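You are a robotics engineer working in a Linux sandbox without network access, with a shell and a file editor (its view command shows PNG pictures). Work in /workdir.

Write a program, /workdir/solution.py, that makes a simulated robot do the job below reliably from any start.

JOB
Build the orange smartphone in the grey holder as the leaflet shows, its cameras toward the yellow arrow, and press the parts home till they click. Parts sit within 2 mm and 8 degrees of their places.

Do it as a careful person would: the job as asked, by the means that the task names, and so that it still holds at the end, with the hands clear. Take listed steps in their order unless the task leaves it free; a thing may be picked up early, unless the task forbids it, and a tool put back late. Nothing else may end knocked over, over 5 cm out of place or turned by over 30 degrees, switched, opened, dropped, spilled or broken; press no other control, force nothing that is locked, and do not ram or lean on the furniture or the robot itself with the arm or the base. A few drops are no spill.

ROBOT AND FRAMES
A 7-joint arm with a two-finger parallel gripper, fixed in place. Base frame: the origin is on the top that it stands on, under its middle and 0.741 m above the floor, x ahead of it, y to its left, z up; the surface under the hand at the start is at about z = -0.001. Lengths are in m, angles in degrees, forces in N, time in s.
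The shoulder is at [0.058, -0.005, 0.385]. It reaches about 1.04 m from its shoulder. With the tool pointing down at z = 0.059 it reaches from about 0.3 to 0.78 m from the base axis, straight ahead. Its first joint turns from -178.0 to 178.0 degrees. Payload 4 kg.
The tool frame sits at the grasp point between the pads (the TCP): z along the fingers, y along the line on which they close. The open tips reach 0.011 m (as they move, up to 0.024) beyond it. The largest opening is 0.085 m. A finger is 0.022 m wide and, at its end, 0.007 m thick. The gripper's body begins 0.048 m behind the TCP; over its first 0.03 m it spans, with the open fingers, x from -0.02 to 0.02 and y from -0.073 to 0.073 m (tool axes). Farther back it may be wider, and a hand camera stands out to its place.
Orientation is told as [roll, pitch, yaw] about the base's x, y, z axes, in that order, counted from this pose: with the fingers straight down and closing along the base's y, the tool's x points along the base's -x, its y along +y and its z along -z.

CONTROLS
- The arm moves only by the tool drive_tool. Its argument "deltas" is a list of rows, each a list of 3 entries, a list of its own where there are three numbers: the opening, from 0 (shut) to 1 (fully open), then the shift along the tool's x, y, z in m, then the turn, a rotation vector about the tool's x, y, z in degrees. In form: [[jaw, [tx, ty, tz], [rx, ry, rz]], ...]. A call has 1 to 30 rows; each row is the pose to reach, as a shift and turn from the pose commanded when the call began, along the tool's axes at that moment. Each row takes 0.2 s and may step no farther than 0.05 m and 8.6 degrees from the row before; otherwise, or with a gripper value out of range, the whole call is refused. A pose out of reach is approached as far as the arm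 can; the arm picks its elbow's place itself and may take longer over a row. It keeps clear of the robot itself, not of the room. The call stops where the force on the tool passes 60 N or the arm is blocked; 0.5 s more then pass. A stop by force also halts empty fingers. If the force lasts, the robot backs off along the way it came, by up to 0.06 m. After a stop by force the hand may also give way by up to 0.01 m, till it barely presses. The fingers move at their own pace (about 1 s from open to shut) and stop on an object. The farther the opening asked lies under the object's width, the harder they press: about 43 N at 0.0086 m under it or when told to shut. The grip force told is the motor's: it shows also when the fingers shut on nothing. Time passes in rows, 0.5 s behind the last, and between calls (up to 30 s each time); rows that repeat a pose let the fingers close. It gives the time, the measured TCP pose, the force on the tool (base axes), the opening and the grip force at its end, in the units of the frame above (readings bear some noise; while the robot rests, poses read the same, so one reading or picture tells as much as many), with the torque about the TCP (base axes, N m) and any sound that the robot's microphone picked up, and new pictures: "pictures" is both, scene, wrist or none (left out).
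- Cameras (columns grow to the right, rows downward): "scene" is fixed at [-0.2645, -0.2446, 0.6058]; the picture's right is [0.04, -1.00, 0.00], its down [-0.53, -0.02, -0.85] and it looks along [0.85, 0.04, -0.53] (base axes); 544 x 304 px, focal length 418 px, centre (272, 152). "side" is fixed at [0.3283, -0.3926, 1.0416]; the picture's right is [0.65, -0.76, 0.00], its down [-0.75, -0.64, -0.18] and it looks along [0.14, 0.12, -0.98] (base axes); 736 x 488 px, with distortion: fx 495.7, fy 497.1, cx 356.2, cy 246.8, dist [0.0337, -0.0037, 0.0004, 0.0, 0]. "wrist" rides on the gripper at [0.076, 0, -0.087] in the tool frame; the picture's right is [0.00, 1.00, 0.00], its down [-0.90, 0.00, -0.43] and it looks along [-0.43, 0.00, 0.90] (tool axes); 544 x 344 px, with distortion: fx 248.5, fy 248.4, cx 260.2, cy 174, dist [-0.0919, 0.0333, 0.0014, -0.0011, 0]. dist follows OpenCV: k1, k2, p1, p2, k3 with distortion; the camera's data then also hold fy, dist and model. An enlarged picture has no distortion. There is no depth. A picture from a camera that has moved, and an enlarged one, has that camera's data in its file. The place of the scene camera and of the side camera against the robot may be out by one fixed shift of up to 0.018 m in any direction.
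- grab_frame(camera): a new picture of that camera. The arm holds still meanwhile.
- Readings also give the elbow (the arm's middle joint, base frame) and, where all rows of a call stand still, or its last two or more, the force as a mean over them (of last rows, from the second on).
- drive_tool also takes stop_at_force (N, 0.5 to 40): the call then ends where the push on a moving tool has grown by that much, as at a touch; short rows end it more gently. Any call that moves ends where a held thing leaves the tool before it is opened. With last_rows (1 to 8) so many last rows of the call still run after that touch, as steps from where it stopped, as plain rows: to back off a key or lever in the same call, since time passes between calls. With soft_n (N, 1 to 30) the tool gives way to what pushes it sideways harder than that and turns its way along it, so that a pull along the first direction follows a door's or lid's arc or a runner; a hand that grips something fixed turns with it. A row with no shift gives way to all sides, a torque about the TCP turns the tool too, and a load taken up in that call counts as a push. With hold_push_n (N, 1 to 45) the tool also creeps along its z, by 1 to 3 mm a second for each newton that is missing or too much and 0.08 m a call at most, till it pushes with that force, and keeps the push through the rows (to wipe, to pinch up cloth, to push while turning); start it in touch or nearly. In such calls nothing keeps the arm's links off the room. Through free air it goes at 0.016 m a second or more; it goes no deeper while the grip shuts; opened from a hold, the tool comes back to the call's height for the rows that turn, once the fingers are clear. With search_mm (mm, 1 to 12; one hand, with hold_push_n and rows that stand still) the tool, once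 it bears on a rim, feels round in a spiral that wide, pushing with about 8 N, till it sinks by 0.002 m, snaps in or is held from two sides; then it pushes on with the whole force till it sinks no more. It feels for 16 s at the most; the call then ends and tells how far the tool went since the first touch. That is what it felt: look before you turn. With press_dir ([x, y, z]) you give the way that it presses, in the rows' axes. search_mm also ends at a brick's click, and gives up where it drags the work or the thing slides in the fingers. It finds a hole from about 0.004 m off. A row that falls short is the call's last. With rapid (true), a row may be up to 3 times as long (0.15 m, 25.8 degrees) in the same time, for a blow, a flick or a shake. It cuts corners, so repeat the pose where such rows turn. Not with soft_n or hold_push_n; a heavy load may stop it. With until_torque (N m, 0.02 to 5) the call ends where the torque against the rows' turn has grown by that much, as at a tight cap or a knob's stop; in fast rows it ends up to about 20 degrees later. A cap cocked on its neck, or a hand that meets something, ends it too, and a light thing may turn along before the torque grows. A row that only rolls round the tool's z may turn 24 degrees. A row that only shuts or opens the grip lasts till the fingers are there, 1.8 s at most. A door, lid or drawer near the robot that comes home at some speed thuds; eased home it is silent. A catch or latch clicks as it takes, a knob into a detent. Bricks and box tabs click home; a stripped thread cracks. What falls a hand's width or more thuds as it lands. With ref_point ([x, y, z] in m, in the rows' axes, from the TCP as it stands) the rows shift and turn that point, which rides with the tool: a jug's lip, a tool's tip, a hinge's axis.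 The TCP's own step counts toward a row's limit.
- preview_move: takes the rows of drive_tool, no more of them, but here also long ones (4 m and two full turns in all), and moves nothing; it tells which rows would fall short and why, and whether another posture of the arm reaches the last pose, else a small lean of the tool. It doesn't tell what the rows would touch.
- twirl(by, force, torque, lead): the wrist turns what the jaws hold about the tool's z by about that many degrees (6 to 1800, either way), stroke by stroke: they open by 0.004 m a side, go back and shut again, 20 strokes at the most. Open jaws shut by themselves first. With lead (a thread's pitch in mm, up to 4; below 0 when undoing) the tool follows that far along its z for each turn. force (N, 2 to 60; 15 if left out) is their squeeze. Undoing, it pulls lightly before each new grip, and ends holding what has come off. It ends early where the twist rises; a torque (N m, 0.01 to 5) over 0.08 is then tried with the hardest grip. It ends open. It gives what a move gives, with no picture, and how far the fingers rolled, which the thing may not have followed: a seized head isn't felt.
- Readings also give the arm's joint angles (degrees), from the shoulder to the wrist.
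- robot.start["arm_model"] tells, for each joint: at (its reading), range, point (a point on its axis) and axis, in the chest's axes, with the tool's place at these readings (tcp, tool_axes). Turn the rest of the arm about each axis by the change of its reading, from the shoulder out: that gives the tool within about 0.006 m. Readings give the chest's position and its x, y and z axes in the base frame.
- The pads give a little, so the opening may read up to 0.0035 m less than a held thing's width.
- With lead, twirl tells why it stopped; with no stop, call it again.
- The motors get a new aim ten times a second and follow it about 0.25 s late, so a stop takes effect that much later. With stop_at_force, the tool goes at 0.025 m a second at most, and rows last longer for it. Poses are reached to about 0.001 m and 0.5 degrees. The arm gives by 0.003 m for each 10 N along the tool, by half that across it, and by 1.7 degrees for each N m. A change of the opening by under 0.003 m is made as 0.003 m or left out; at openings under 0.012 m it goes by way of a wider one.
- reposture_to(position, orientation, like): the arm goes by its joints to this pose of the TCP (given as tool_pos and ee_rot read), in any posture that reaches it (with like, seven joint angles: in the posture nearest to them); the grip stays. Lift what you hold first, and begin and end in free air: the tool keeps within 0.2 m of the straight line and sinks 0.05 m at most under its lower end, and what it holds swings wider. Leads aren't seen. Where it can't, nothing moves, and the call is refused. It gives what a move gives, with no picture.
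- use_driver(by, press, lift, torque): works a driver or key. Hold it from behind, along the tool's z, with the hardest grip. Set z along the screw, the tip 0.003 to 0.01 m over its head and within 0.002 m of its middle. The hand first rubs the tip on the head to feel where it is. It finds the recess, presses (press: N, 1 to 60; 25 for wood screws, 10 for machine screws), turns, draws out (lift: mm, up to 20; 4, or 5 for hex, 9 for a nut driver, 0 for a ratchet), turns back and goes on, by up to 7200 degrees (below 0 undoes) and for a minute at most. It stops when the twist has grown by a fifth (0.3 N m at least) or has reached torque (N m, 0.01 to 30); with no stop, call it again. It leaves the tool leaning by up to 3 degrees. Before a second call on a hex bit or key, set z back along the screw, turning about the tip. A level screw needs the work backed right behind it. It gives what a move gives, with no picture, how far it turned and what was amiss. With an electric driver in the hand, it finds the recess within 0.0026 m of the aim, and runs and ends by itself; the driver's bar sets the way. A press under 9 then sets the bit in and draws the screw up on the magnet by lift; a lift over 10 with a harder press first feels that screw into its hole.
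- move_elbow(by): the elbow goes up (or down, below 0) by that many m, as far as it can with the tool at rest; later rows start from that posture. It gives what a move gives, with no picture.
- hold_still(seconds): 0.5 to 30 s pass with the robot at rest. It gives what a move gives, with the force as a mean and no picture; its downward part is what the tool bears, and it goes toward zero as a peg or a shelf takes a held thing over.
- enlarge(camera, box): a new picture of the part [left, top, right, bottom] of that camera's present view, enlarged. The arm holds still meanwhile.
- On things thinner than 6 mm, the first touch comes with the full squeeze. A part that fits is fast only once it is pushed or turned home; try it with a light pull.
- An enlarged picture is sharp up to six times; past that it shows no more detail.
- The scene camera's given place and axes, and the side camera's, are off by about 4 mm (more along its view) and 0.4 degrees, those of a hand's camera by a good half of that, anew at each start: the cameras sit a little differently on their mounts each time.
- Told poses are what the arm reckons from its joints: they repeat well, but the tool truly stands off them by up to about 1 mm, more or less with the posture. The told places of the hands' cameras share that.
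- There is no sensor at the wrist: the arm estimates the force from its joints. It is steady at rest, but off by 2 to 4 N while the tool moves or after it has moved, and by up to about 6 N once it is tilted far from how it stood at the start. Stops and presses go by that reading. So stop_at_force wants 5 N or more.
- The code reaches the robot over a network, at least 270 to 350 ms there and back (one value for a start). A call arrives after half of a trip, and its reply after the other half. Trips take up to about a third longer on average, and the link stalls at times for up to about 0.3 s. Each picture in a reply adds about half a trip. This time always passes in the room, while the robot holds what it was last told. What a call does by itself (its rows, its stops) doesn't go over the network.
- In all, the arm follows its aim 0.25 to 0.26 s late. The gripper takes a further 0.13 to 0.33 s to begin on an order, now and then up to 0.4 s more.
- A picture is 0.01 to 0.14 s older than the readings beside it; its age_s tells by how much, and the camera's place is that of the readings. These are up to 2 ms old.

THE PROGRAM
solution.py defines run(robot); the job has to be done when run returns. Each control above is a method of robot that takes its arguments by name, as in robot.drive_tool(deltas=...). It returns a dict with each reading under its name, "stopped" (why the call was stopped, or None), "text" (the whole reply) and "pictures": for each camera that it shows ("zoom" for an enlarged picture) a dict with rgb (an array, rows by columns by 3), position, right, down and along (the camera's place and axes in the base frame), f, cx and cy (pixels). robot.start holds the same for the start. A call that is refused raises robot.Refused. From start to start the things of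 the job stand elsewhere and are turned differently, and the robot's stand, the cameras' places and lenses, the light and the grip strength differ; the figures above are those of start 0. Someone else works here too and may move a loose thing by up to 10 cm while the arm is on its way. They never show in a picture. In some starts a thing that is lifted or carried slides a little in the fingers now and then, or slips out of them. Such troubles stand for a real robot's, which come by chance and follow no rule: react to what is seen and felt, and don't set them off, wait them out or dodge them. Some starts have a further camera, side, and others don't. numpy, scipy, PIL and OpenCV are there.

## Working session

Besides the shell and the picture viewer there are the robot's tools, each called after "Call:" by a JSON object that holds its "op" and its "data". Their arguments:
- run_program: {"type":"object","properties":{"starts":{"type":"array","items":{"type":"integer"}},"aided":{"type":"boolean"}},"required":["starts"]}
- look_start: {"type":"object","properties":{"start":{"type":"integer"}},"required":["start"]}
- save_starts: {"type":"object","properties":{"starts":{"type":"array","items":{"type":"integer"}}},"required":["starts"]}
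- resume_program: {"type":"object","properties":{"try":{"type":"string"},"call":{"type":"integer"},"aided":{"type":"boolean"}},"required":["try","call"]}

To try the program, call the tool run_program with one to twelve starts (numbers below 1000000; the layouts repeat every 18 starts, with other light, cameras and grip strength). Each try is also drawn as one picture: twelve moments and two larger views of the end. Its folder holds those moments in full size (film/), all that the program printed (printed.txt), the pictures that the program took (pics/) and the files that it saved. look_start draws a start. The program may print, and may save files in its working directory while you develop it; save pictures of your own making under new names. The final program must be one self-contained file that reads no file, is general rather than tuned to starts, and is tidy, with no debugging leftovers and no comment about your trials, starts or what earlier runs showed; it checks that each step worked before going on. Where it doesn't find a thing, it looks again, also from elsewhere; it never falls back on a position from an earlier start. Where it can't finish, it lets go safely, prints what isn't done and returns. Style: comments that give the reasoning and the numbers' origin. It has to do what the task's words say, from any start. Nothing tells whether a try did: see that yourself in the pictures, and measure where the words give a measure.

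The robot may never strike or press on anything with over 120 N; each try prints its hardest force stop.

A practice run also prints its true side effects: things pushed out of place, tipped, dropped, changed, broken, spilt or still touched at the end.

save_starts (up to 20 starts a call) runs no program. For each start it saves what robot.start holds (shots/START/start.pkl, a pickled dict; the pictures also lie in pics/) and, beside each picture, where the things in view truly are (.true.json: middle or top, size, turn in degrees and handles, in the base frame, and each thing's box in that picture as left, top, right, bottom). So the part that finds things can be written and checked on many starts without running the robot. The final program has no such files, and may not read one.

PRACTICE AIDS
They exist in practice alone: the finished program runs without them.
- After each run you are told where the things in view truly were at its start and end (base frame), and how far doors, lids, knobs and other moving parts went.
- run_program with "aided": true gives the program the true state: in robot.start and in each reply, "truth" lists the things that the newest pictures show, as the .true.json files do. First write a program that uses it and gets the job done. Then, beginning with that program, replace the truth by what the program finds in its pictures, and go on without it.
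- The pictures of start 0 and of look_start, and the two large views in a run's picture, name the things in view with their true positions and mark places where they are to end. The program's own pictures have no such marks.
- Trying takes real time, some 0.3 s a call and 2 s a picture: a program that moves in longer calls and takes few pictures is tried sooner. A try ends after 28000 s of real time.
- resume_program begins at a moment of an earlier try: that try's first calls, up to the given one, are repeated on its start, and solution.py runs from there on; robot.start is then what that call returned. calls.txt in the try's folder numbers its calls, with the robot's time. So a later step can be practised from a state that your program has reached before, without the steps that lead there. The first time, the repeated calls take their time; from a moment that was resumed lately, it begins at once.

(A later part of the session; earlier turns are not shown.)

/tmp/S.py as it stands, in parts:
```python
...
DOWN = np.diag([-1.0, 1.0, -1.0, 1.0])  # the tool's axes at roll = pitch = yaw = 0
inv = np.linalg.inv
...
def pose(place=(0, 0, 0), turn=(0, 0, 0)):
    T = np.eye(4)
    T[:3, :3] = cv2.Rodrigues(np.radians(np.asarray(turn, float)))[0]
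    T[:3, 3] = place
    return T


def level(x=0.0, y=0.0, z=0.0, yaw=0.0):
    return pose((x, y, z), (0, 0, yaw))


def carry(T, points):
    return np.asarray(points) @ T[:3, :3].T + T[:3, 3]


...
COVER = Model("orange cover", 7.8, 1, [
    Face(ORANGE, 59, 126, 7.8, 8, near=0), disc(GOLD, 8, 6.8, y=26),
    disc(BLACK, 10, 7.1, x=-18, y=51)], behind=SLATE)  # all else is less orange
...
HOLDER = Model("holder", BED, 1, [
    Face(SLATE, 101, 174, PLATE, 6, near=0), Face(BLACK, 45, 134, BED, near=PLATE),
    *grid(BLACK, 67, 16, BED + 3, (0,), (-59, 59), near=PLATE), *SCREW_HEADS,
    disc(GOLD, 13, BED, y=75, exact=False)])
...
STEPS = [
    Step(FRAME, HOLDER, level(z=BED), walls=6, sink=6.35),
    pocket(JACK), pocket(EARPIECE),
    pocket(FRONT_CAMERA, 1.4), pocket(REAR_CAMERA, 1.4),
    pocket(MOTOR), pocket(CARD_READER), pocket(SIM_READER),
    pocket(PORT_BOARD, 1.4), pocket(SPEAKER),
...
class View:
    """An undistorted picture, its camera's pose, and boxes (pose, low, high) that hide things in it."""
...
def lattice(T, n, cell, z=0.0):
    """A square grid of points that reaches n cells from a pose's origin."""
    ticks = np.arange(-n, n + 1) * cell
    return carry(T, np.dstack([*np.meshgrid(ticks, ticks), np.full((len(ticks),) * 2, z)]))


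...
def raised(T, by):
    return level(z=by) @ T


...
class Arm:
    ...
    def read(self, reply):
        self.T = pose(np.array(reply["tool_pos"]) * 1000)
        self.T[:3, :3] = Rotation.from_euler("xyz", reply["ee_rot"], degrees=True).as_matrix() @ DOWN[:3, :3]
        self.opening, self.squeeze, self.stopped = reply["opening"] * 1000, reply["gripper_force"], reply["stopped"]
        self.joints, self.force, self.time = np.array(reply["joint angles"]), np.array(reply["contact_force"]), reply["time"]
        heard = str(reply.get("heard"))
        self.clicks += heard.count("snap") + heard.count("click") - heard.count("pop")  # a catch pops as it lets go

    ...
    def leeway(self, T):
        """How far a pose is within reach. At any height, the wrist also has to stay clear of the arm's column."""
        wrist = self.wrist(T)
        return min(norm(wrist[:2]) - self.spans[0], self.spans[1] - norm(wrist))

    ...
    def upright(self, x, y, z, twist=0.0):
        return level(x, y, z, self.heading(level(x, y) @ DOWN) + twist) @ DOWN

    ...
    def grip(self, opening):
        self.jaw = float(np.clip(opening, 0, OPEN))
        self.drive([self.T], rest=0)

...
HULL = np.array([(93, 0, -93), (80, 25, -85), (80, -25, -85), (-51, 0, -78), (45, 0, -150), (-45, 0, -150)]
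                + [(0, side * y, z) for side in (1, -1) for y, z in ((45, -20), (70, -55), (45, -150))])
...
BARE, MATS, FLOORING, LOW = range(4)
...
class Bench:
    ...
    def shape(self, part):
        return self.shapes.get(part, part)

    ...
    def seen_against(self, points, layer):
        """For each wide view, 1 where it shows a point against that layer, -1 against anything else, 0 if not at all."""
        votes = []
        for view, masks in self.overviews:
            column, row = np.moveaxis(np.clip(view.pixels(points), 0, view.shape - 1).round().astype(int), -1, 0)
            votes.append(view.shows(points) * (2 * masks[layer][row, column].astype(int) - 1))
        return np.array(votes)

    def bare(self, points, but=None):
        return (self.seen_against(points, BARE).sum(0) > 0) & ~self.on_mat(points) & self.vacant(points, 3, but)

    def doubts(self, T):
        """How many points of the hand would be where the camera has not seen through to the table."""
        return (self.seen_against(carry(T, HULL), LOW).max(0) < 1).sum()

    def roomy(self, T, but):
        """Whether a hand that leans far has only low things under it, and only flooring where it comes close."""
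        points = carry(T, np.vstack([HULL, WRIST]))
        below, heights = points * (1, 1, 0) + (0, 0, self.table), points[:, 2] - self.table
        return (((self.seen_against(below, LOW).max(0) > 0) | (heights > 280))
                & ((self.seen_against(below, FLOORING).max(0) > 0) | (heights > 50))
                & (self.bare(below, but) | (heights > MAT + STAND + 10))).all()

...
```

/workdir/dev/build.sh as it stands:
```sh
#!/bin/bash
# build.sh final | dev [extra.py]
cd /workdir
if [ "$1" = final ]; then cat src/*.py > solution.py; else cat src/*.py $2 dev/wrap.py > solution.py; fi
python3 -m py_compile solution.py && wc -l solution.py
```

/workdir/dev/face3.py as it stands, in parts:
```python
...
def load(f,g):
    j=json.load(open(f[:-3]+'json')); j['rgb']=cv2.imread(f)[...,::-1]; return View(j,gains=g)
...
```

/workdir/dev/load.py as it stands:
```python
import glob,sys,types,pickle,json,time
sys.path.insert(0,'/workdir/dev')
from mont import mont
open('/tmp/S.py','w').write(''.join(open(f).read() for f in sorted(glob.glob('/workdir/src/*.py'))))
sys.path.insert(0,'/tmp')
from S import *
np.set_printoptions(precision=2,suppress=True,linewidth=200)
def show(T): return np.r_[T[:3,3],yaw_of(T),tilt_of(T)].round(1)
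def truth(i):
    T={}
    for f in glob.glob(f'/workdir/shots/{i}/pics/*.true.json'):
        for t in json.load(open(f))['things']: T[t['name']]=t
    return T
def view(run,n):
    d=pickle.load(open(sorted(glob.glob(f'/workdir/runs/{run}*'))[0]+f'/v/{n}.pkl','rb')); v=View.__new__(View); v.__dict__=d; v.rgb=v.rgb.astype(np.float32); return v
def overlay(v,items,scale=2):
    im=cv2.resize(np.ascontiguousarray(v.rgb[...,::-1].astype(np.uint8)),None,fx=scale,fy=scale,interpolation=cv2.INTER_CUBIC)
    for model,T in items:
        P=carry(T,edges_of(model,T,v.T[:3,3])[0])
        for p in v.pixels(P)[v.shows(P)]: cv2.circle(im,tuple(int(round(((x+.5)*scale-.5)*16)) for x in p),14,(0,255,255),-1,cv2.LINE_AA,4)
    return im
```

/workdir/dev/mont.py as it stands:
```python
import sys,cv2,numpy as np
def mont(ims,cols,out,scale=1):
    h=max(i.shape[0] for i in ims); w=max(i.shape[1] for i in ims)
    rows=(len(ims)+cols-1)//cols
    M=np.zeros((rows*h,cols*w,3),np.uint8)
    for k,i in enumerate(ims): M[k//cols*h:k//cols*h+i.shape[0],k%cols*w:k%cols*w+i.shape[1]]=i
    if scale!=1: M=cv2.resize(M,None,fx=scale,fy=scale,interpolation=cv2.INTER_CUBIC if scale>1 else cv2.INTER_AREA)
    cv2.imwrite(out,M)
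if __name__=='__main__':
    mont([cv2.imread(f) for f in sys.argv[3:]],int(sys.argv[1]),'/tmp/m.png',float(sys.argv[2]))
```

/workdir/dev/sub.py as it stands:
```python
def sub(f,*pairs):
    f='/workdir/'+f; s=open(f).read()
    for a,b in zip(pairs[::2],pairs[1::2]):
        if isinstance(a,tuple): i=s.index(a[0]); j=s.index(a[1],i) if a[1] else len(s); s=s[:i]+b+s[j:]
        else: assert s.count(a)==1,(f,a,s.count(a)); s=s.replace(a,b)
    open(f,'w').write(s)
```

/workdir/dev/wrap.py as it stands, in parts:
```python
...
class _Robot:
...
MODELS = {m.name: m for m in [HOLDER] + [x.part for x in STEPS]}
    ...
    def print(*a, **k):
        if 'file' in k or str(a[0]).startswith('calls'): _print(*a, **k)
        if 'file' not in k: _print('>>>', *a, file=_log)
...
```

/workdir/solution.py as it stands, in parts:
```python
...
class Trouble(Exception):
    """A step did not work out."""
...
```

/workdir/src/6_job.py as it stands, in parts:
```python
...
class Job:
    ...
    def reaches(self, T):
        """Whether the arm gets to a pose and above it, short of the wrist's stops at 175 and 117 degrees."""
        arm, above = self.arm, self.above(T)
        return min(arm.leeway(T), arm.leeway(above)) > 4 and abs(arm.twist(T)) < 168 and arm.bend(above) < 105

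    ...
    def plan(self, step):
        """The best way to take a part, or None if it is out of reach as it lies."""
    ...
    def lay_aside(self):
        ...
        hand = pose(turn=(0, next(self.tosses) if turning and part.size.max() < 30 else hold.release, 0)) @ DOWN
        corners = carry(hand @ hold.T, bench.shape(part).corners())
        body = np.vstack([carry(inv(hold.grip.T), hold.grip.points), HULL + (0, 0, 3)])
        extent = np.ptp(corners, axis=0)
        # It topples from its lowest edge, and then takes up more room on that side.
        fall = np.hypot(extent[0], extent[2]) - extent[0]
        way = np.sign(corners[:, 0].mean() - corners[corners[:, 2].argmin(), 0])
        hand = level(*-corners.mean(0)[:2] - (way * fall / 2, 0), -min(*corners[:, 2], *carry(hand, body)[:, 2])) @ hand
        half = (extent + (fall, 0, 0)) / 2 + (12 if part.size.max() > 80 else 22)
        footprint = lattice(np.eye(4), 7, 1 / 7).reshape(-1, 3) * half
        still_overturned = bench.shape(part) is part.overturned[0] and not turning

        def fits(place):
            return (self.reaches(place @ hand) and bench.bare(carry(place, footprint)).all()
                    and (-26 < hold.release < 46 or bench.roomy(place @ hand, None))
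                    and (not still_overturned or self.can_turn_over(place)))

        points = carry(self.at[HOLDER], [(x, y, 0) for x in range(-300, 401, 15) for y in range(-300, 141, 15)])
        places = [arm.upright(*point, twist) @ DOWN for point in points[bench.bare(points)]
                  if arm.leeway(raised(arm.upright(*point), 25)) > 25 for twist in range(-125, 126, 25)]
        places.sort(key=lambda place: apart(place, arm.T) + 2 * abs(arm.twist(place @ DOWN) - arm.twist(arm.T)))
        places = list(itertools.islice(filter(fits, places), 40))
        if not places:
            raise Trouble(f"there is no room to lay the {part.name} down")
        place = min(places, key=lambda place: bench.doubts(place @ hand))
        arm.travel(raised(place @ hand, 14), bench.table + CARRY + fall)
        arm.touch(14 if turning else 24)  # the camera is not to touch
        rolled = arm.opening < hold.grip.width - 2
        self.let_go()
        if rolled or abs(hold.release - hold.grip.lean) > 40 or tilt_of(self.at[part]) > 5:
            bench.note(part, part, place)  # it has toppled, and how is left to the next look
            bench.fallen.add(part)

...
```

```bash
cd /workdir; cat > /tmp/h.py <<'E'
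exec(open('dev/load.py').read())
D='runs/098_start169/state/'
d=pickle.load(open(D+'75.pkl','rb'))
class R: start=pickle.load(open(D+'start.pk','rb')); Refused=KeyError
s=Job(R()); MODELS={m.name:m for m in [HOLDER]+[x.part for x in STEPS]}
arm,bench=s.arm,s.bench
arm.mount,bench.table=d['mount'],d['table']; s.at.update({MODELS[k]:T for k,T in d['at'].items()})
bench.mats=np.unpackbits(d['mats'])[:bench.mats.size].reshape(bench.mats.shape)-.5
for j in range(d['nover']):
    vd,a=pickle.load(open(D+f'over{j}.pk','rb')); v=View.__new__(View); v.__dict__=vd; bench.overviews.append((v,a)); print(show(v.T))
print({k:show(T) for k,T in d['at'].items()})
hold=s.plan([x for x in STEPS if x.part is COVER][0]); part=COVER; print(hold.release,hold.grip.lean,hold.grip.shift)
hold.T=inv(hold.grip.T); arm.T=raised(s.at.pop(COVER)@hold.grip.T,52)
hand = pose(turn=(0, hold.release, 0)) @ DOWN
corners = carry(hand @ hold.T, bench.shape(part).corners())
body = np.vstack([carry(inv(hold.grip.T), hold.grip.points), HULL + (0, 0, 3)])
extent = np.ptp(corners, axis=0)
hand = level(*-corners.mean(0)[:2], -min(*corners[:, 2], *carry(hand, body)[:, 2])) @ hand
G=np.array([(x,y,bench.table) for x in range(900,-100,-5) for y in range(400,-800,-5)],float)
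im=np.zeros((len(G),3),np.uint8); im[:,1]=bench.bare(G)*200; im[:,0]=(bench.seen_against(G,FLOORING).max(0)>0)*200; im[:,2]=(bench.seen_against(G,LOW).max(0)>0)*120
im=cv2.resize(im.reshape(200,240,3),None,fx=3,fy=3,interpolation=0)
points = carry(s.at[HOLDER], [(x, y, 0) for x in range(-300, 401, 15) for y in range(-300, 141, 15)])
px=lambda p:(int((400-p[1])*.6),int((900-p[0])*.6))
for p in points: cv2.circle(im,px(p),1,(0,0,255) if arm.leeway(raised(arm.upright(*p),25))>25 else (0,0,0),-1)
places = [arm.upright(*point, twist) @ DOWN for point in points[bench.bare(points)] if arm.leeway(raised(arm.upright(*point), 25)) > 25 for twist in range(-125, 126, 25)]
print(len(places)); t=time.time()
for m in (12,4):
    fp=lattice(np.eye(4),7,1/7).reshape(-1,3)*(extent/2+m)
    a=[p for p in places if bench.bare(carry(p,fp)).all()]; b=[p for p in a if s.reaches(p@hand)]; c=[p for p in b if bench.roomy(p@hand,None)]
    print(m,len(a),len(b),len(c),sorted(bench.doubts(p@hand) for p in b)[:10],time.time()-t)
    for p in b: cv2.circle(im,px(p[:3,3]),4 if m==12 else 2,(0,255,255),1)
cv2.imwrite('/tmp/m.png',im)
E
timeout 60 python3 /tmp/h.py
```

```text
[ 563.7 -316.8  398.1  -24.7   25.4]
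[ 556.3 -326.3  397.3  -25.9   25.5]
[ 662.  -239.4  396.2  -15.3   25.5]
[ 452.6 -410.9  397.8  -38.3   25.6]
[ 579.2 -149.9  396.5   -8.2   25.1]
[ 662.8 -298.   395.3  -19.9   25.5]
[ 590.  -416.7  397.3  -31.5   25.9]
{'holder': array([ 591.3, -259.6,   -2.2,  -44.7,    0. ]), 'fingerprint sensor': array([ 669.9, -409.6,    4.3,  -44.7,    0. ]), 'orange cover': array([ 833.2, -483.4,   -2.2,   95.4,    0. ]), 'frame': array([ 591.4, -258.9,   21.7,  -44.6,    0. ])}
55.0 55 44.0
4411
12 44 3 0 [np.int64(5), np.int64(6), np.int64(6)] 10.142146110534668
4 123 30 5 [np.int64(0), np.int64(0), np.int64(0), np.int64(0), np.int64(0), np.int64(0), np.int64(0), np.int64(0), np.int64(2), np.int64(2)] 20.49546766281128
```

View /tmp/m.png

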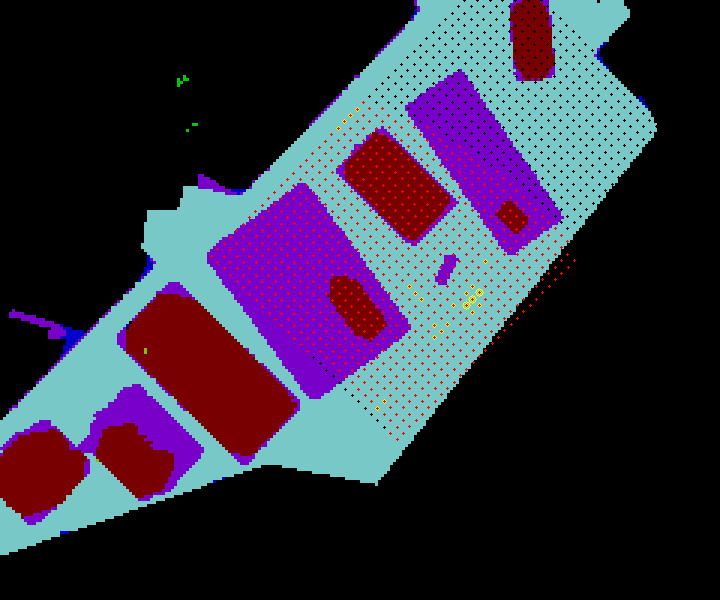

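```bash
cd /workdir; cat > /tmp/e.py <<'E'
exec(open('dev/sub.py').read())
sub('src/6_job.py',
'''        half = (extent + (fall, 0, 0)) / 2 + (12 if part.size.max() > 80 else 22)
        footprint = lattice(np.eye(4), 7, 1 / 7).reshape(-1, 3) * half
''','',
'''        places = list(itertools.islice(filter(fits, places), 40))
        if not places:
            raise Trouble(f"there is no room to lay the {part.name} down")
        place = min(places, key=lambda place: bench.doubts(place @ hand))
''',
'''        # A small part may bounce, so it gets a wider margin; on a crowded table a narrow one has to do.
        for margin in (12, 4) if part.size.max() > 80 else (22, 10):
            footprint = lattice(np.eye(4), 7, 1 / 7).reshape(-1, 3) * ((extent + (fall, 0, 0)) / 2 + margin)
            choices = list(itertools.islice(filter(fits, places), 40))
            if choices:
                break
        else:
            raise Trouble(f"there is no room to lay the {part.name} down")
        place = min(choices, key=lambda place: bench.doubts(place @ hand))
''')
E
python3 /tmp/e.py; echo '{"tries":16,"real":2900,"calls":1600}' > dev/cfg.json; dev/build.sh final; cp solution.py dev/final_099.py; python3 -m pyflakes solution.py 2>&1 | head; awk 'length>130' solution.py | wc -l; grep -n "open(\|pickle\|truth" solution.py; diff dev/final_097.py solution.py; for d in runs/097_start* runs/092_start*; do stat -c '%y %n' $d/printed.txt | cut -c12-19,36-; done; for d in runs/092_start*; do tail -1 $d/printed.txt; done
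```

```text
1869 solution.py
python3.13: No module named pyflakes
0
236,237d235
< # In some light the sensor's steel is as bright as its white face. Only the edge between them tells its top from its back.
< SENSOR_FACE = Model("sensor's face", 2.8, 0, [disc(STEEL, 11.8, 2.5), disc(WHITE, 10, 2.8)], rim=False)
591c589,595
<     return part is not SENSOR or fit(SENSOR_FACE, [view], T, (1, 1, 2, 0.1, 0.1, 0.1))[1] > 0.4
---
>     if part is SENSOR:
>         # In some light its white inset and the steel round it differ by only 3 %, so the step is averaged over sectors.
>         inset, steel = (carry(T, [(r * np.cos(t), r * np.sin(t), 2.65) for t in np.linspace(0, 2 * np.pi, 144)])
>                         for r in (4.5, 5.1))
>         step = np.diff(np.log(np.maximum(view.sample(view.pixels(np.array([inset, steel]))), 0) + 15), axis=0)
>         return np.median(norm(step.reshape(12, -1, 3).mean(1), axis=1)) > 0.018  # the plain back varies by 1 %
>     return True
649c653
<         self.joints, self.force = np.array(reply["joint angles"]), np.array(reply["contact_force"])
---
>         self.joints, self.force, self.time = np.array(reply["joint angles"]), np.array(reply["contact_force"]), reply["time"]
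1062c1066
<         found = []
---
>         found, fallen = [], part in self.fallen or part is SENSOR  # whose back would pass for its top
1068c1072
<         for shapes, guesses, spread, weight in ways if part in self.fallen else ways[:2]:
---
>         for shapes, guesses, spread, weight in ways if fallen else ways[:2]:
1073c1077
<                           if shape is not part or part not in self.fallen or shows_face(view, part, s.T)]
---
>                           if shape is not part or not fallen or shows_face(view, part, s.T)]
1094a1099,1103
>         # A small part that has been knocked off its stand leaves that in the fingers' way. Seen from afar, T is good to 8 mm.
>         top = self.table + MAT + STAND
>         if part.size.max() < 30 and part not in self.fallen and self.on_mat(T[None, :3, 3]).all() and all(
>                 apart(s.T, T) > 8 and s.T[2, 3] < top - 2 for s in found[:1]):
>             self.note_stand(part, T, top)
1295,1297c1304,1306
<         sightings = spot(view, FINGERS, arm.T @ sides, 8, 0, (4, 4, 4, 0.01, 0.01, 0.01))
<         if not sightings:
<             raise Trouble("the camera does not make out the fingers")
---
>         # The camera sits up to 4 mm off, and the seam's two edges are easily mixed up, so the fit starts all over that range.
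>         fits = [fit(FINGERS, [view], arm.T @ sides @ level(x, y), (4, 4, 4, 0.01, 0.01, 0.01), 1)
>                 for x in np.linspace(-4, 4, 17) for y in np.linspace(-4.5, 4.5, 7)]
1299,1300c1308,1311
<         fingers = max(sightings, key=lambda s: s.score * likeness(view, FINGERS, s.T) ** 4)
<         arm.mount = pose(sides[:3, 3] - (inv(arm.T) @ fingers.T)[:3, 3]) @ arm.mount
---
>         fingers, share = max(fits, key=lambda result: result[1] * likeness(view, FINGERS, result[0]) ** 5)
>         if share * likeness(view, FINGERS, fingers) < 0.5:
>             raise Trouble("the camera does not make out the fingers")
>         arm.mount = pose(sides[:3, 3] - (inv(arm.T) @ fingers)[:3, 3]) @ arm.mount
1562,1563d1572
<         half = (extent + (fall, 0, 0)) / 2 + (12 if part.size.max() > 80 else 22)
<         footprint = lattice(np.eye(4), 7, 1 / 7).reshape(-1, 3) * half
1575,1576c1584,1590
<         places = list(itertools.islice(filter(fits, places), 40))
<         if not places:
---
>         # A small part may bounce, so it gets a wider margin; on a crowded table a narrow one has to do.
>         for margin in (12, 4) if part.size.max() > 80 else (22, 10):
>             footprint = lattice(np.eye(4), 7, 1 / 7).reshape(-1, 3) * ((extent + (fall, 0, 0)) / 2 + margin)
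>             choices = list(itertools.islice(filter(fits, places), 40))
>             if choices:
>                 break
>         else:
1578c1592
<         place = min(places, key=lambda place: bench.doubts(place @ hand))
---
>         place = min(choices, key=lambda place: bench.doubts(place @ hand))
1667a1682
>             sightings = [s for s in sightings[:1] if part is not SENSOR or shows_face(view, part, s.T)]
1672c1687
<             raise Trouble(f"the {part.name} does not lie flat at its seat")
---
>             raise Trouble(f"the {part.name} does not lie flat and face up at its seat")
1828c1843
<         tries = dict.fromkeys(STEPS, 0)
---
>         tries = {step: [] for step in STEPS}  # how long each one took
1830,1832c1845,1847
<             step = next(step for step in STEPS if step not in self.built)
<             tries[step] += 1
<             if tries[step] > 30:  # each go at turning a part over may take three
---
>             step, begun = next(step for step in STEPS if step not in self.built), self.arm.time
>             # Each go at turning a part over may take three tries, and a search of the whole table takes some 400 s.
>             if len(tries[step]) >= 30 or sum(tries[step]) > 3000:
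1834a1850
>             tries[step].append(self.arm.time - begun)
08:23:59 runs/097_start200/printed.txt
08:01:44 runs/097_start201/printed.txt
08:04:58 runs/097_start202/printed.txt
08:03:14 runs/097_start203/printed.txt
08:04:58 runs/097_start204/printed.txt
08:02:46 runs/097_start205/printed.txt
08:07:24 runs/097_start206/printed.txt
08:03:07 runs/097_start207/printed.txt
10:41:51 runs/097_start208/printed.txt
08:02:10 runs/097_start209/printed.txt
08:03:42 runs/097_start210/printed.txt
07:59:25 runs/097_start211/printed.txt
07:09:22 runs/092_start1009/printed.txt
06:59:04 runs/092_start149/printed.txt
07:00:27 runs/092_start153/printed.txt
07:00:47 runs/092_start155/printed.txt
06:58:49 runs/092_start156/printed.txt
06:57:08 runs/092_start157/printed.txt
07:02:04 runs/092_start158/printed.txt
06:59:49 runs/092_start159/printed.txt
06:59:47 runs/092_start160/printed.txt
07:13:01 runs/092_start161/printed.txt
07:00:28 runs/092_start162/printed.txt
07:00:08 runs/092_start76/printed.txt
calls 1061 real 1985 cpu 286
calls 817 real 1377 cpu 119
calls 874 real 1452 cpu 106
calls 858 real 1488 cpu 110
calls 818 real 1363 cpu 129
calls 765 real 1258 cpu 102
calls 901 real 1565 cpu 108
calls 844 real 1430 cpu 131
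calls 839 real 1420 cpu 113
calls 1092 real 2202 cpu 398
calls 853 real 1448 cpu 110
calls 871 real 1449 cpu 116
```

Call:
{"op": "run_program", "data": {"starts": [212,213,214,215,216,217,218,219,220,221], "aided": false}}

```text
start 212: the program ran to its end; ended at 1716 s after 839 calls; force stops 0; side effects: none; picture: runs/099_start212/film.png
truly, at the start (base frame, m): small phone frame middle [0.363, 0.162, 0.011], turned -136.0 degrees; phone earpiece middle [0.509, 0.053, 0.011], turned -136.0 degrees; headphone jack middle [0.574, 0.116, 0.011], turned -136.0 degrees; sim reader middle [0.454, 0.174, 0.011], turned -136.0 degrees; memory card reader middle [0.487, 0.206, 0.011], turned -136.0 degrees; vibration motor middle [0.416, 0.213, 0.011], turned -136.0 degrees; phone loudspeaker middle [0.252, -0.123, 0.011], turned -136.0 degrees; rear camera middle [0.476, 0.021, 0.012], turned -136.0 degrees; front camera middle [0.543, 0.085, 0.011], turned -136.0 degrees; small main board middle [0.448, 0.077, 0.01], turned -136.0 degrees; large shield middle [0.498, 0.125, 0.011], turned -136.0 degrees; small shield middle [0.534, 0.16, 0.011], turned -136.0 degrees; charging port board middle [0.409, 0.276, 0.011], turned -136.0 degrees; small phone battery middle [0.195, -0.074, 0.011], turned -136.0 degrees; wide board bracket middle [0.162, 0.08, 0.0], turned -120.0 degrees; narrow antenna bracket middle [0.34, -0.247, 0.008], turned -136.0 degrees
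truly, at the end (base frame, m): small phone frame middle [0.36, -0.036, 0.024], turned -133.0 degrees; phone earpiece middle [0.399, -0.07, 0.026], turned -134.0 degrees; headphone jack middle [0.381, -0.086, 0.027], turned -133.0 degrees; sim reader middle [0.35, -0.055, 0.026], turned -133.0 degrees; memory card reader middle [0.333, -0.04, 0.026], turned -133.0 degrees; vibration motor middle [0.322, -0.029, 0.026], turned -132.0 degrees; phone loudspeaker middle [0.313, -0.012, 0.027], turned -134.0 degrees; rear camera middle [0.409, -0.057, 0.027], turned -131.0 degrees; front camera middle [0.39, -0.081, 0.027], turned -133.0 degrees; small main board middle [0.383, -0.057, 0.026], turned -133.0 degrees; large shield middle [0.39, -0.049, 0.028], turned -133.0 degrees; small shield middle [0.375, -0.065, 0.028], turned -133.0 degrees; charging port board middle [0.33, 0.006, 0.027], turned -134.0 degrees; small phone battery middle [0.357, -0.024, 0.027], turned -134.0 degrees; wide board bracket middle [0.383, -0.057, 0.028], turned -133.0 degrees; narrow antenna bracket middle [0.324, -0.002, 0.028], turned -133.0 degrees
The phone is built.

start 213: the program ran to its end; ended at 1708 s after 855 calls; force stops 0; side effects: none; picture: runs/099_start213/film.png
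truly, at the start (base frame, m): small phone frame middle [0.348, 0.265, 0.004], turned -116.0 degrees; phone earpiece middle [0.523, 0.213, 0.004], turned -116.0 degrees; headphone jack middle [0.563, 0.294, 0.004], turned -116.0 degrees; sim reader middle [0.43, 0.307, 0.004], turned -116.0 degrees; memory card reader middle [0.45, 0.349, 0.004], turned -116.0 degrees; vibration motor middle [0.381, 0.332, 0.004], turned -116.0 degrees; phone loudspeaker middle [0.271, -0.003, 0.004], turned -121.0 degrees; rear camera middle [0.503, 0.172, 0.005], turned -116.0 degrees; front camera middle [0.543, 0.254, 0.004], turned -116.0 degrees; small main board middle [0.457, 0.214, 0.003], turned -116.0 degrees; large shield middle [0.488, 0.277, 0.003], turned -116.0 degrees; small shield middle [0.51, 0.322, 0.003], turned -116.0 degrees; charging port board middle [0.353, 0.388, 0.004], turned -116.0 degrees; small phone battery middle [0.204, 0.03, 0.004], turned -121.0 degrees; wide board bracket middle [0.28, -0.215, -0.002], turned 92.0 degrees; narrow antenna bracket middle [0.388, -0.1, 0.001], turned -121.0 degrees
truly, at the end (base frame, m): small phone frame middle [0.384, 0.074, 0.017], turned -121.0 degrees; phone earpiece middle [0.43, 0.049, 0.019], turned -120.0 degrees; headphone jack middle [0.415, 0.03, 0.02], turned -121.0 degrees; sim reader middle [0.378, 0.053, 0.019], turned -121.0 degrees; memory card reader middle [0.359, 0.064, 0.019], turned -121.0 degrees; vibration motor middle [0.345, 0.073, 0.019], turned -120.0 degrees; phone loudspeaker middle [0.333, 0.087, 0.02], turned -121.0 degrees; rear camera middle [0.437, 0.064, 0.02], turned -120.0 degrees; front camera middle [0.423, 0.037, 0.02], turned -121.0 degrees; small main board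 middle [0.411, 0.058, 0.019], turned -121.0 degrees; large shield middle [0.416, 0.067, 0.021], turned -121.0 degrees; small shield middle [0.405, 0.049, 0.021], turned -120.0 degrees; charging port board middle [0.346, 0.109, 0.02], turned -120.0 degrees; small phone battery middle [0.378, 0.085, 0.02], turned -121.0 degrees; wide board bracket middle [0.411, 0.058, 0.021], turned 59.0 degrees; narrow antenna bracket middle [0.341, 0.1, 0.021], turned -122.0 degrees
The phone is built.

start 214: the program ran to its end; ended at 1820 s after 900 calls; force stops 0; side effects: none; picture: runs/099_start214/film.png
truly, at the start (base frame, m): small phone frame middle [0.444, 0.192, 0.009], turned 10.0 degrees; phone earpiece middle [0.384, 0.365, 0.009], turned 10.0 degrees; headphone jack middle [0.296, 0.349, 0.009], turned 10.0 degrees; sim reader middle [0.362, 0.234, 0.009], turned 10.0 degrees; memory card reader middle [0.317, 0.226, 0.009], turned 10.0 degrees; vibration motor middle [0.371, 0.18, 0.009], turned 10.0 degrees; phone loudspeaker middle [0.696, 0.191, 0.009], turned -1.0 degrees; rear camera middle [0.43, 0.372, 0.01], turned 10.0 degrees; front camera middle [0.339, 0.357, 0.009], turned 10.0 degrees; small main board middle [0.422, 0.31, 0.008], turned 10.0 degrees; large shield middle [0.353, 0.298, 0.009], turned 10.0 degrees; small shield middle [0.304, 0.29, 0.009], turned 10.0 degrees; charging port board middle [0.342, 0.124, 0.009], turned 10.0 degrees; small phone battery middle [0.702, 0.116, 0.009], turned -1.0 degrees; wide board bracket middle [0.918, 0.349, -0.002], turned 29.0 degrees; narrow antenna bracket middle [0.721, 0.341, 0.006], turned -1.0 degrees
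truly, at the end (base frame, m): small phone frame middle [0.59, 0.264, 0.022], turned -2.0 degrees; phone earpiece middle [0.59, 0.317, 0.024], turned -2.0 degrees; headphone jack middle [0.614, 0.313, 0.025], turned -2.0 degrees; sim reader middle [0.611, 0.27, 0.024], turned -2.0 degrees; memory card reader middle [0.611, 0.248, 0.024], turned -2.0 degrees; vibration motor middle [0.61, 0.231, 0.024], turned -2.0 degrees; phone loudspeaker middle [0.603, 0.214, 0.025], turned -2.0 degrees; rear camera middle [0.575, 0.316, 0.025], turned -2.0 degrees; front camera middle [0.605, 0.317, 0.025], turned -3.0 degrees; small main board middle [0.592, 0.296, 0.024], turned -2.0 degrees; large shield middle [0.581, 0.296, 0.026], turned -2.0 degrees; small shield middle [0.603, 0.295, 0.026], turned -2.0 degrees; charging port board middle [0.578, 0.215, 0.025], turned -2.0 degrees; small phone battery middle [0.584, 0.254, 0.025], turned -2.0 degrees; wide board bracket middle [0.592, 0.296, 0.026], turned -2.0 degrees; narrow antenna bracket middle [0.588, 0.215, 0.026], turned -3.0 degrees
The phone is built.

start 215: the program ran to its end; ended at 1711 s after 883 calls; force stops 0; side effects: none; picture: runs/099_start215/film.png
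truly, at the start (base frame, m): small phone frame middle [0.439, -0.029, 0.012], turned -37.0 degrees; phone earpiece middle [0.523, 0.133, 0.012], turned -37.0 degrees; headphone jack middle [0.452, 0.187, 0.012], turned -37.0 degrees; sim reader middle [0.413, 0.06, 0.012], turned -37.0 degrees; memory card reader middle [0.376, 0.087, 0.012], turned -37.0 degrees; vibration motor middle [0.38, 0.016, 0.012], turned -37.0 degrees; phone loudspeaker middle [0.643, -0.193, 0.012], turned -31.0 degrees; rear camera middle [0.56, 0.105, 0.013], turned -37.0 degrees; front camera middle [0.487, 0.16, 0.012], turned -37.0 degrees; small main board middle [0.51, 0.068, 0.011], turned -37.0 degrees; large shield middle [0.454, 0.11, 0.011], turned -37.0 degrees; small shield middle [0.414, 0.14, 0.011], turned -37.0 degrees; charging port board middle [0.319, -0.001, 0.012], turned -37.0 degrees; small phone battery middle [0.61, -0.261, 0.012], turned -31.0 degrees; wide board bracket middle [0.756, -0.125, 0.005], turned -85.0 degrees; narrow antenna bracket middle [0.739, -0.076, 0.009], turned -31.0 degrees
truly, at the end (base frame, m): small phone frame middle [0.591, -0.065, 0.025], turned -33.0 degrees; phone earpiece middle [0.618, -0.02, 0.027], turned -33.0 degrees; headphone jack middle [0.637, -0.035, 0.028], turned -33.0 degrees; sim reader middle [0.611, -0.072, 0.027], turned -33.0 degrees; memory card reader middle [0.599, -0.09, 0.027], turned -33.0 degrees; vibration motor middle [0.59, -0.103, 0.027], turned -34.0 degrees; phone loudspeaker middle [0.575, -0.115, 0.028], turned -33.0 degrees; rear camera middle [0.604, -0.013, 0.028], turned -33.0 degrees; front camera middle [0.63, -0.028, 0.028], turned -34.0 degrees; small main board middle [0.608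, -0.039, 0.027], turned -34.0 degrees; large shield middle [0.599, -0.033, 0.029], turned -34.0 degrees; small shield middle [0.617, -0.045, 0.029], turned -33.0 degrees; charging port board middle [0.554, -0.101, 0.028], turned -33.0 degrees; small phone battery middle [0.579, -0.07, 0.028], turned -34.0 degrees; wide board bracket middle [0.608, -0.039, 0.029], turned -33.0 degrees; narrow antenna bracket middle [0.563, -0.107, 0.029], turned -32.0 degrees
The phone is built.

start 216: the program ran to its end; ended at 1691 s after 865 calls; force stops 0; side effects: none; picture: runs/099_start216/film.png
truly, at the start (base frame, m): small phone frame middle [0.416, -0.206, 0.011], turned -24.0 degrees; phone earpiece middle [0.461, -0.029, 0.011], turned -24.0 degrees; headphone jack middle [0.379, 0.008, 0.011], turned -24.0 degrees; sim reader middle [0.37, -0.125, 0.011], turned -24.0 degrees; memory card reader middle [0.328, -0.107, 0.011], turned -24.0 degrees; vibration motor middle [0.348, -0.176, 0.011], turned -24.0 degrees; phone loudspeaker middle [0.58, -0.348, 0.011], turned -55.0 degrees; rear camera middle [0.503, -0.047, 0.012], turned -24.0 degrees; front camera middle [0.419, -0.01, 0.011], turned -24.0 degrees; small main board middle [0.462, -0.095, 0.011], turned -24.0 degrees; large shield middle [0.398, -0.067, 0.011], turned -24.0 degrees; small shield middle [0.353, -0.046, 0.011], turned -24.0 degrees; charging port board middle [0.293, -0.206, 0.011], turned -24.0 degrees; small phone battery middle [0.522, -0.396, 0.012], turned -55.0 degrees; wide board bracket middle [0.625, -0.423, 0.003], turned -17.0 degrees; narrow antenna bracket middle [0.716, -0.28, 0.008], turned -55.0 degrees
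truly, at the end (base frame, m): small phone frame middle [0.592, -0.197, 0.024], turned -49.0 degrees; phone earpiece middle [0.631, -0.161, 0.026], turned -51.0 degrees; sim reader middle [0.61, -0.209, 0.026], turned -49.0 degrees; memory card reader middle [0.593, -0.223, 0.026], turned -49.0 degrees; phone loudspeaker middle [0.564, -0.241, 0.027], turned -50.0 degrees; rear camera middle [0.619, -0.15, 0.027], turned -50.0 degrees; small main board middle [0.616, -0.176, 0.026], turned -49.0 degrees; large shield middle [0.609, -0.168, 0.028], turned -50.0 degrees; small shield middle [0.623, -0.185, 0.028], turned -49.0 degrees; charging port board middle [0.547, -0.221, 0.027], turned -50.0 degrees; small phone battery middle [0.58, -0.199, 0.027], turned -50.0 degrees; wide board bracket middle [0.616, -0.176, 0.029], turned -50.0 degrees; narrow antenna bracket middle [0.554, -0.229, 0.028], turned -50.0 degrees; orange phone cover middle [0.592, -0.197, 0.029], turned -50.0 degrees; camera glass middle [0.619, -0.15, 0.033], turned -49.0 degrees; fingerprint sensor middle [0.612, -0.18, 0.033], turned -52.0 degrees
the arm stopped in row 7: the held thing left the tool; the commanded pose is now the measured one
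The phone is built.

start 217: the program ran to its end; ended at 1603 s after 836 calls; force stops 0; side effects: none; picture: runs/099_start217/film.png
truly, at the start (base frame, m): small phone frame middle [0.408, -0.133, 0.005], turned -44.0 degrees; phone earpiece middle [0.511, 0.017, 0.005], turned -44.0 degrees; headphone jack middle [0.446, 0.08, 0.006], turned -44.0 degrees; sim reader middle [0.392, -0.042, 0.005], turned -44.0 degrees; memory card reader middle [0.359, -0.01, 0.005], turned -44.0 degrees; phone loudspeaker middle [0.5, -0.407, 0.006], turned -60.0 degrees; rear camera middle [0.544, -0.014, 0.006], turned -44.0 degrees; front camera middle [0.478, 0.049, 0.006], turned -44.0 degrees; small main board middle [0.489, -0.045, 0.005], turned -44.0 degrees; large shield middle [0.439, 0.003, 0.005], turned -44.0 degrees; small shield middle [0.403, 0.038, 0.005], turned -44.0 degrees; charging port board middle [0.292, -0.092, 0.006], turned -44.0 degrees; small phone battery middle [0.439, -0.45, 0.006], turned -60.0 degrees; wide board bracket middle [0.411, -0.304, -0.005], turned 153.0 degrees; narrow antenna bracket middle [0.64, -0.35, 0.003], turned -60.0 degrees; orange phone cover middle [0.821, -0.401, -0.004], turned -169.0 degrees
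truly, at the end (base frame, m): small phone frame middle [0.525, -0.227, 0.018], turned -57.0 degrees; phone earpiece middle [0.568, -0.197, 0.021], turned -56.0 degrees; headphone jack middle [0.579, -0.218, 0.021], turned -56.0 degrees; sim reader middle [0.542, -0.242, 0.021], turned -57.0 degrees; memory card reader middle [0.524, -0.254, 0.021], turned -58.0 degrees; phone loudspeaker middle [0.492, -0.267, 0.021], turned -57.0 degrees; rear camera middle [0.558, -0.184, 0.022], turned -57.0 degrees; small main board middle [0.552, -0.21, 0.02], turned -57.0 degrees; large shield middle [0.546, -0.201, 0.022], turned -56.0 degrees; small shield middle [0.558, -0.219, 0.022], turned -57.0 degrees; charging port board middle [0.478, -0.246, 0.021], turned -57.0 degrees; small phone battery middle [0.513, -0.228, 0.021], turned -57.0 degrees; wide board bracket middle [0.552, -0.21, 0.023], turned 124.0 degrees; narrow antenna bracket middle [0.484, -0.255, 0.023], turned -58.0 degrees; orange phone cover middle [0.525, -0.227, 0.023], turned -57.0 degrees; camera glass middle [0.558, -0.184, 0.028], turned -57.0 degrees
The phone is built.

start 218: the program ran to its end; ended at 1713 s after 854 calls; force stops 0; side effects: none; picture: runs/099_start218/film.png
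truly, at the start (base frame, m): small phone frame middle [0.473, 0.099, 0.003], turned 3.0 degrees; phone earpiece middle [0.434, 0.278, 0.003], turned 3.0 degrees; headphone jack middle [0.344, 0.273, 0.003], turned 3.0 degrees; sim reader middle [0.397, 0.151, 0.003], turned 3.0 degrees; memory card reader middle [0.351, 0.148, 0.003], turned 3.0 degrees; vibration motor middle [0.399, 0.096, 0.003], turned 3.0 degrees; phone loudspeaker middle [0.706, 0.151, 0.003], turned -16.0 degrees; rear camera middle [0.48, 0.28, 0.004], turned 3.0 degrees; front camera middle [0.388, 0.275, 0.003], turned 3.0 degrees; small main board middle [0.465, 0.219, 0.003], turned 3.0 degrees; large shield middle [0.395, 0.216, 0.003], turned 3.0 degrees; small shield middle [0.345, 0.213, 0.003], turned 3.0 degrees; charging port board middle [0.364, 0.044, 0.003], turned 3.0 degrees; small phone battery middle [0.692, 0.077, 0.004], turned -16.0 degrees; wide board bracket middle [0.686, 0.257, 0.0], turned 145.0 degrees; narrow antenna bracket middle [0.768, 0.289, 0.0], turned -16.0 degrees
truly, at the end (base frame, m): small phone frame middle [0.607, 0.19, 0.016], turned -11.0 degrees; phone earpiece middle [0.614, 0.242, 0.018], turned -12.0 degrees; headphone jack middle [0.637, 0.235, 0.019], turned -11.0 degrees; sim reader middle [0.628, 0.192, 0.018], turned -11.0 degrees; memory card reader middle [0.624, 0.171, 0.018], turned -10.0 degrees; vibration motor middle [0.621, 0.154, 0.018], turned -10.0 degrees; phone loudspeaker middle [0.612, 0.138, 0.019], turned -11.0 degrees; rear camera middle [0.599, 0.244, 0.019], turned -11.0 degrees; front camera middle [0.628, 0.24, 0.019], turned -12.0 degrees; small main board middle [0.613, 0.221, 0.018], turned -10.0 degrees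; large shield middle [0.602, 0.223, 0.02], turned -11.0 degrees; small shield middle [0.623, 0.219, 0.02], turned -11.0 degrees; charging port board middle [0.587, 0.143, 0.019], turned -12.0 degrees; small phone battery middle [0.598, 0.181, 0.019], turned -11.0 degrees; wide board bracket middle [0.613, 0.221, 0.021], turned 169.0 degrees; narrow antenna bracket middle [0.597, 0.141, 0.02], turned -11.0 degrees
The phone is built.

start 219: the program ran to its end; ended at 1586 s after 792 calls; force stops 0; side effects: none; picture: runs/099_start219/film.png
truly, at the start (base frame, m): small phone frame middle [0.315, 0.206, 0.01], turned -117.0 degrees; phone earpiece middle [0.489, 0.153, 0.01], turned -117.0 degrees; headphone jack middle [0.529, 0.233, 0.011], turned -117.0 degrees; sim reader middle [0.397, 0.248, 0.01], turned -117.0 degrees; memory card reader middle [0.418, 0.289, 0.01], turned -117.0 degrees; vibration motor middle [0.348, 0.272, 0.01], turned -117.0 degrees; phone loudspeaker middle [0.309, -0.073, 0.011], turned -123.0 degrees; rear camera middle [0.469, 0.111, 0.011], turned -117.0 degrees; front camera middle [0.51, 0.194, 0.011], turned -117.0 degrees; small main board middle [0.423, 0.154, 0.01], turned -117.0 degrees; large shield middle [0.454, 0.217, 0.01], turned -117.0 degrees; small shield middle [0.477, 0.262, 0.01], turned -117.0 degrees; charging port board middle [0.32, 0.329, 0.011], turned -117.0 degrees; small phone battery middle [0.242, -0.038, 0.011], turned -123.0 degrees; wide board bracket middle [0.491, -0.055, 0.0], turned -138.0 degrees; narrow antenna bracket middle [0.422, -0.174, 0.008], turned -123.0 degrees
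truly, at the end (base frame, m): small phone frame middle [0.391, 0.014, 0.023], turned -123.0 degrees; phone earpiece middle [0.436, -0.013, 0.026], turned -123.0 degrees; headphone jack middle [0.421, -0.032, 0.026], turned -123.0 degrees; sim reader middle [0.385, -0.007, 0.026], turned -123.0 degrees; memory card reader middle [0.366, 0.006, 0.026], turned -124.0 degrees; phone loudspeaker middle [0.341, 0.029, 0.026], turned -123.0 degrees; rear camera middle [0.443, 0.001, 0.027], turned -123.0 degrees; small main board middle [0.417, -0.003, 0.025], turned -123.0 degrees; large shield middle [0.423, 0.006, 0.027], turned -123.0 degrees; small shield middle [0.411, -0.012, 0.027], turned -123.0 degrees; charging port board middle [0.355, 0.05, 0.026], turned -123.0 degrees; small phone battery middle [0.386, 0.025, 0.026], turned -123.0 degrees; wide board bracket middle [0.417, -0.003, 0.028], turned -124.0 degrees; narrow antenna bracket middle [0.35, 0.041, 0.028], turned -123.0 degrees; orange phone cover middle [0.391, 0.014, 0.028], turned -123.0 degrees; camera glass middle [0.444, 0.001, 0.033], turned -123.0 degrees
the orange cover is not where it was
the arm stopped in row 8: the held thing left the tool; the commanded pose is now the measured one
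The phone is built.

start 220: the program ran to its end; ended at 4795 s after 2651 calls; force stops 0; side effects: none; picture: runs/099_start220/film.png
truly, at the start (base frame, m): small phone frame middle [0.439, 0.212, 0.004], turned 27.0 degrees; phone earpiece middle [0.33, 0.358, 0.004], turned 27.0 degrees; headphone jack middle [0.25, 0.317, 0.005], turned 27.0 degrees; sim reader middle [0.348, 0.227, 0.004], turned 27.0 degrees; memory card reader middle [0.307, 0.206, 0.004], turned 27.0 degrees; phone loudspeaker middle [0.647, 0.316, 0.005], turned 5.0 degrees; rear camera middle [0.371, 0.379, 0.005], turned 27.0 degrees; front camera middle [0.289, 0.337, 0.005], turned 27.0 degrees; small main board middle [0.382, 0.318, 0.004], turned 27.0 degrees; large shield middle [0.32, 0.286, 0.004], turned 27.0 degrees; small shield middle [0.275, 0.263, 0.004], turned 27.0 degrees; charging port board middle [0.362, 0.116, 0.005], turned 27.0 degrees; small phone battery middle [0.66, 0.241, 0.005], turned 5.0 degrees; wide board bracket middle [0.561, 0.261, 0.0], turned 155.0 degrees; narrow antenna bracket middle [0.655, 0.467, 0.002], turned 5.0 degrees; orange phone cover middle [0.862, 0.491, -0.005], turned 69.0 degrees
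truly, at the end (base frame, m): small phone frame middle [0.528, 0.354, 0.017], turned 7.0 degrees; phone earpiece middle [0.519, 0.406, 0.02], turned 7.0 degrees; headphone jack middle [0.543, 0.406, 0.02], turned 7.0 degrees; sim reader middle [0.548, 0.363, 0.02], turned 7.0 degrees; memory card reader middle [0.55, 0.341, 0.02], turned 8.0 degrees; phone loudspeaker middle [0.549, 0.306, 0.02], turned 7.0 degrees; rear camera middle [0.503, 0.403, 0.021], turned 10.0 degrees; small main board middle [0.524, 0.385, 0.019], turned 8.0 degrees; large shield middle [0.513, 0.384, 0.021], turned 7.0 degrees; small shield middle [0.534, 0.387, 0.021], turned 7.0 degrees; charging port board middle [0.523, 0.303, 0.02], turned 7.0 degrees; small phone battery middle [0.522, 0.343, 0.02], turned 7.0 degrees; wide board bracket middle [0.524, 0.385, 0.022], turned -172.0 degrees; narrow antenna bracket middle [0.534, 0.305, 0.022], turned 7.0 degrees; orange phone cover middle [0.528, 0.354, 0.022], turned 7.0 degrees; camera glass middle [0.503, 0.403, 0.027], turned 7.0 degrees
the charging port board does not go home as it lies
the vibration motor is not where it was
the vibration motor is not in sight
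the vibration motor is not in sight
the vibration motor is not in sight
the vibration motor is not in sight
the vibration motor is not in sight
the vibration motor is not in sight
the vibration motor is not in sight
the vibration motor is not in sight
the vibration motor is not in sight
the vibration motor is not in sight
the vibration motor is not in sight
the vibration motor is not in sight
The phone is built.

start 221: the program ran to its end; ended at 1826 s after 895 calls; force stops 0; side effects: none; picture: runs/099_start221/film.png
truly, at the start (base frame, m): small phone frame middle [0.406, 0.135, 0.004], turned -123.0 degrees; phone earpiece middle [0.573, 0.062, 0.003], turned -123.0 degrees; headphone jack middle [0.622, 0.137, 0.004], turned -123.0 degrees; sim reader middle [0.493, 0.167, 0.003], turned -123.0 degrees; memory card reader middle [0.518, 0.206, 0.003], turned -123.0 degrees; vibration motor middle [0.447, 0.197, 0.003], turned -123.0 degrees; phone loudspeaker middle [0.268, -0.075, 0.004], turned -137.0 degrees; rear camera middle [0.548, 0.023, 0.004], turned -123.0 degrees; front camera middle [0.598, 0.1, 0.004], turned -123.0 degrees; small main board middle [0.508, 0.071, 0.003], turned -123.0 degrees; large shield middle [0.546, 0.13, 0.003], turned -123.0 degrees; small shield middle [0.573, 0.172, 0.003], turned -123.0 degrees; charging port board middle [0.425, 0.256, 0.004], turned -123.0 degrees; small phone battery middle [0.211, -0.025, 0.004], turned -137.0 degrees; wide board bracket middle [0.229, 0.088, -0.007], turned -169.0 degrees; narrow antenna bracket middle [0.354, -0.2, 0.001], turned -137.0 degrees
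truly, at the end (base frame, m): small phone frame middle [0.368, -0.024, 0.017], turned -133.0 degrees; phone earpiece middle [0.408, -0.058, 0.019], turned -134.0 degrees; headphone jack middle [0.389, -0.074, 0.019], turned -133.0 degrees; sim reader middle [0.357, -0.043, 0.019], turned -133.0 degrees; memory card reader middle [0.342, -0.028, 0.019], turned -131.0 degrees; vibration motor middle [0.33, -0.017, 0.019], turned -131.0 degrees; phone loudspeaker middle [0.321, 0.0, 0.019], turned -132.0 degrees; rear camera middle [0.417, -0.045, 0.02], turned -133.0 degrees; front camera middle [0.398, -0.068, 0.019], turned -135.0 degrees; small main board middle [0.391, -0.045, 0.018], turned -133.0 degrees; large shield middle [0.398, -0.037, 0.021], turned -133.0 degrees; small shield middle [0.383, -0.053, 0.021], turned -134.0 degrees; charging port board middle [0.338, 0.018, 0.019], turned -131.0 degrees; small phone battery middle [0.364, -0.012, 0.019], turned -133.0 degrees; wide board bracket middle [0.391, -0.045, 0.021], turned -131.0 degrees; narrow antenna bracket middle [0.331, 0.01, 0.021], turned -133.0 degrees
The phone is built.
```

```bash
cd /workdir; ls runs/099_start220/; ls runs/099_start220/pics | tail -4; cat dev/fp.py; tail -25 runs/099_start212/calls.txt | cut -c1-200; python3 - <<'E'
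import cv2,numpy as np
ims=[]
for s in range(212,222):
    im=cv2.imread(f'runs/099_start{s}/film.png')[600:1000,643:1276].copy(); cv2.putText(im,str(s),(5,390),0,.8,(0,255,255),2); ims.append(im)
ims+= [ims[0]*0]*2
cv2.imwrite('/tmp/ends.png',np.vstack([np.hstack(ims[k:k+3]) for k in range(0,12,3)]))
E
```

```text
calls.txt
film
film.png
pics
printed.txt
solution.py
997_zoom.json
997_zoom.png
998_zoom.json
998_zoom.png
# fp.py RUN_DIR cols size calls... : montage of a final run's pictures
import sys,cv2,glob,numpy as np
sys.path.insert(0,'dev'); from mont import mont
d,cols,size=sys.argv[1],int(sys.argv[2]),int(sys.argv[3])
files=sorted(glob.glob(f'runs/{d}/pics/*.png'),key=lambda f:int(f.split('/')[-1].split('_')[0]))
num=lambda f:int(f.split('/')[-1].split('_')[0])
sel=[]
for a in sys.argv[4:]:
    if '-' in a:
        p=list(map(int,a.split('-'))); sel+=[f for f in files if p[0]<=num(f)<=p[1]][::p[2] if len(p)>2 else 1]
    else: sel+=[f for f in files if num(f)==int(a)]
ims=[]
for f in sel:
    im=cv2.imread(f); s=size/max(im.shape[:2]); im=cv2.resize(im,None,fx=s,fy=s,interpolation=cv2.INTER_AREA)
    cv2.putText(im,str(num(f)),(4,18),0,0.6,(0,255,255),2); ims.append(im)
print(len(ims)); mont(ims,cols,'/tmp/m.png')
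815 1672.8 s drive_tool
816 1674.4 s drive_tool
817 1676.1 s drive_tool
818 1676.5 s enlarge
819 1679.4 s drive_tool
820 1682.4 s drive_tool
821 1684.1 s drive_tool
822 1684.5 s enlarge
823 1687.4 s drive_tool
824 1690.0 s drive_tool
825 1692.7 s drive_tool
826 1693.0 s enlarge
827 1694.5 s drive_tool
828 1696.0 s drive_tool
829 1697.9 s drive_tool
830 1700.1 s drive_tool
831 1700.5 s enlarge
832 1703.0 s drive_tool
833 1704.7 s drive_tool
834 1707.2 s drive_tool
835 1708.5 s drive_tool
836 1709.8 s drive_tool
837 1711.1 s drive_tool
838 1713.2 s drive_tool
839 1715.5 s drive_tool
```

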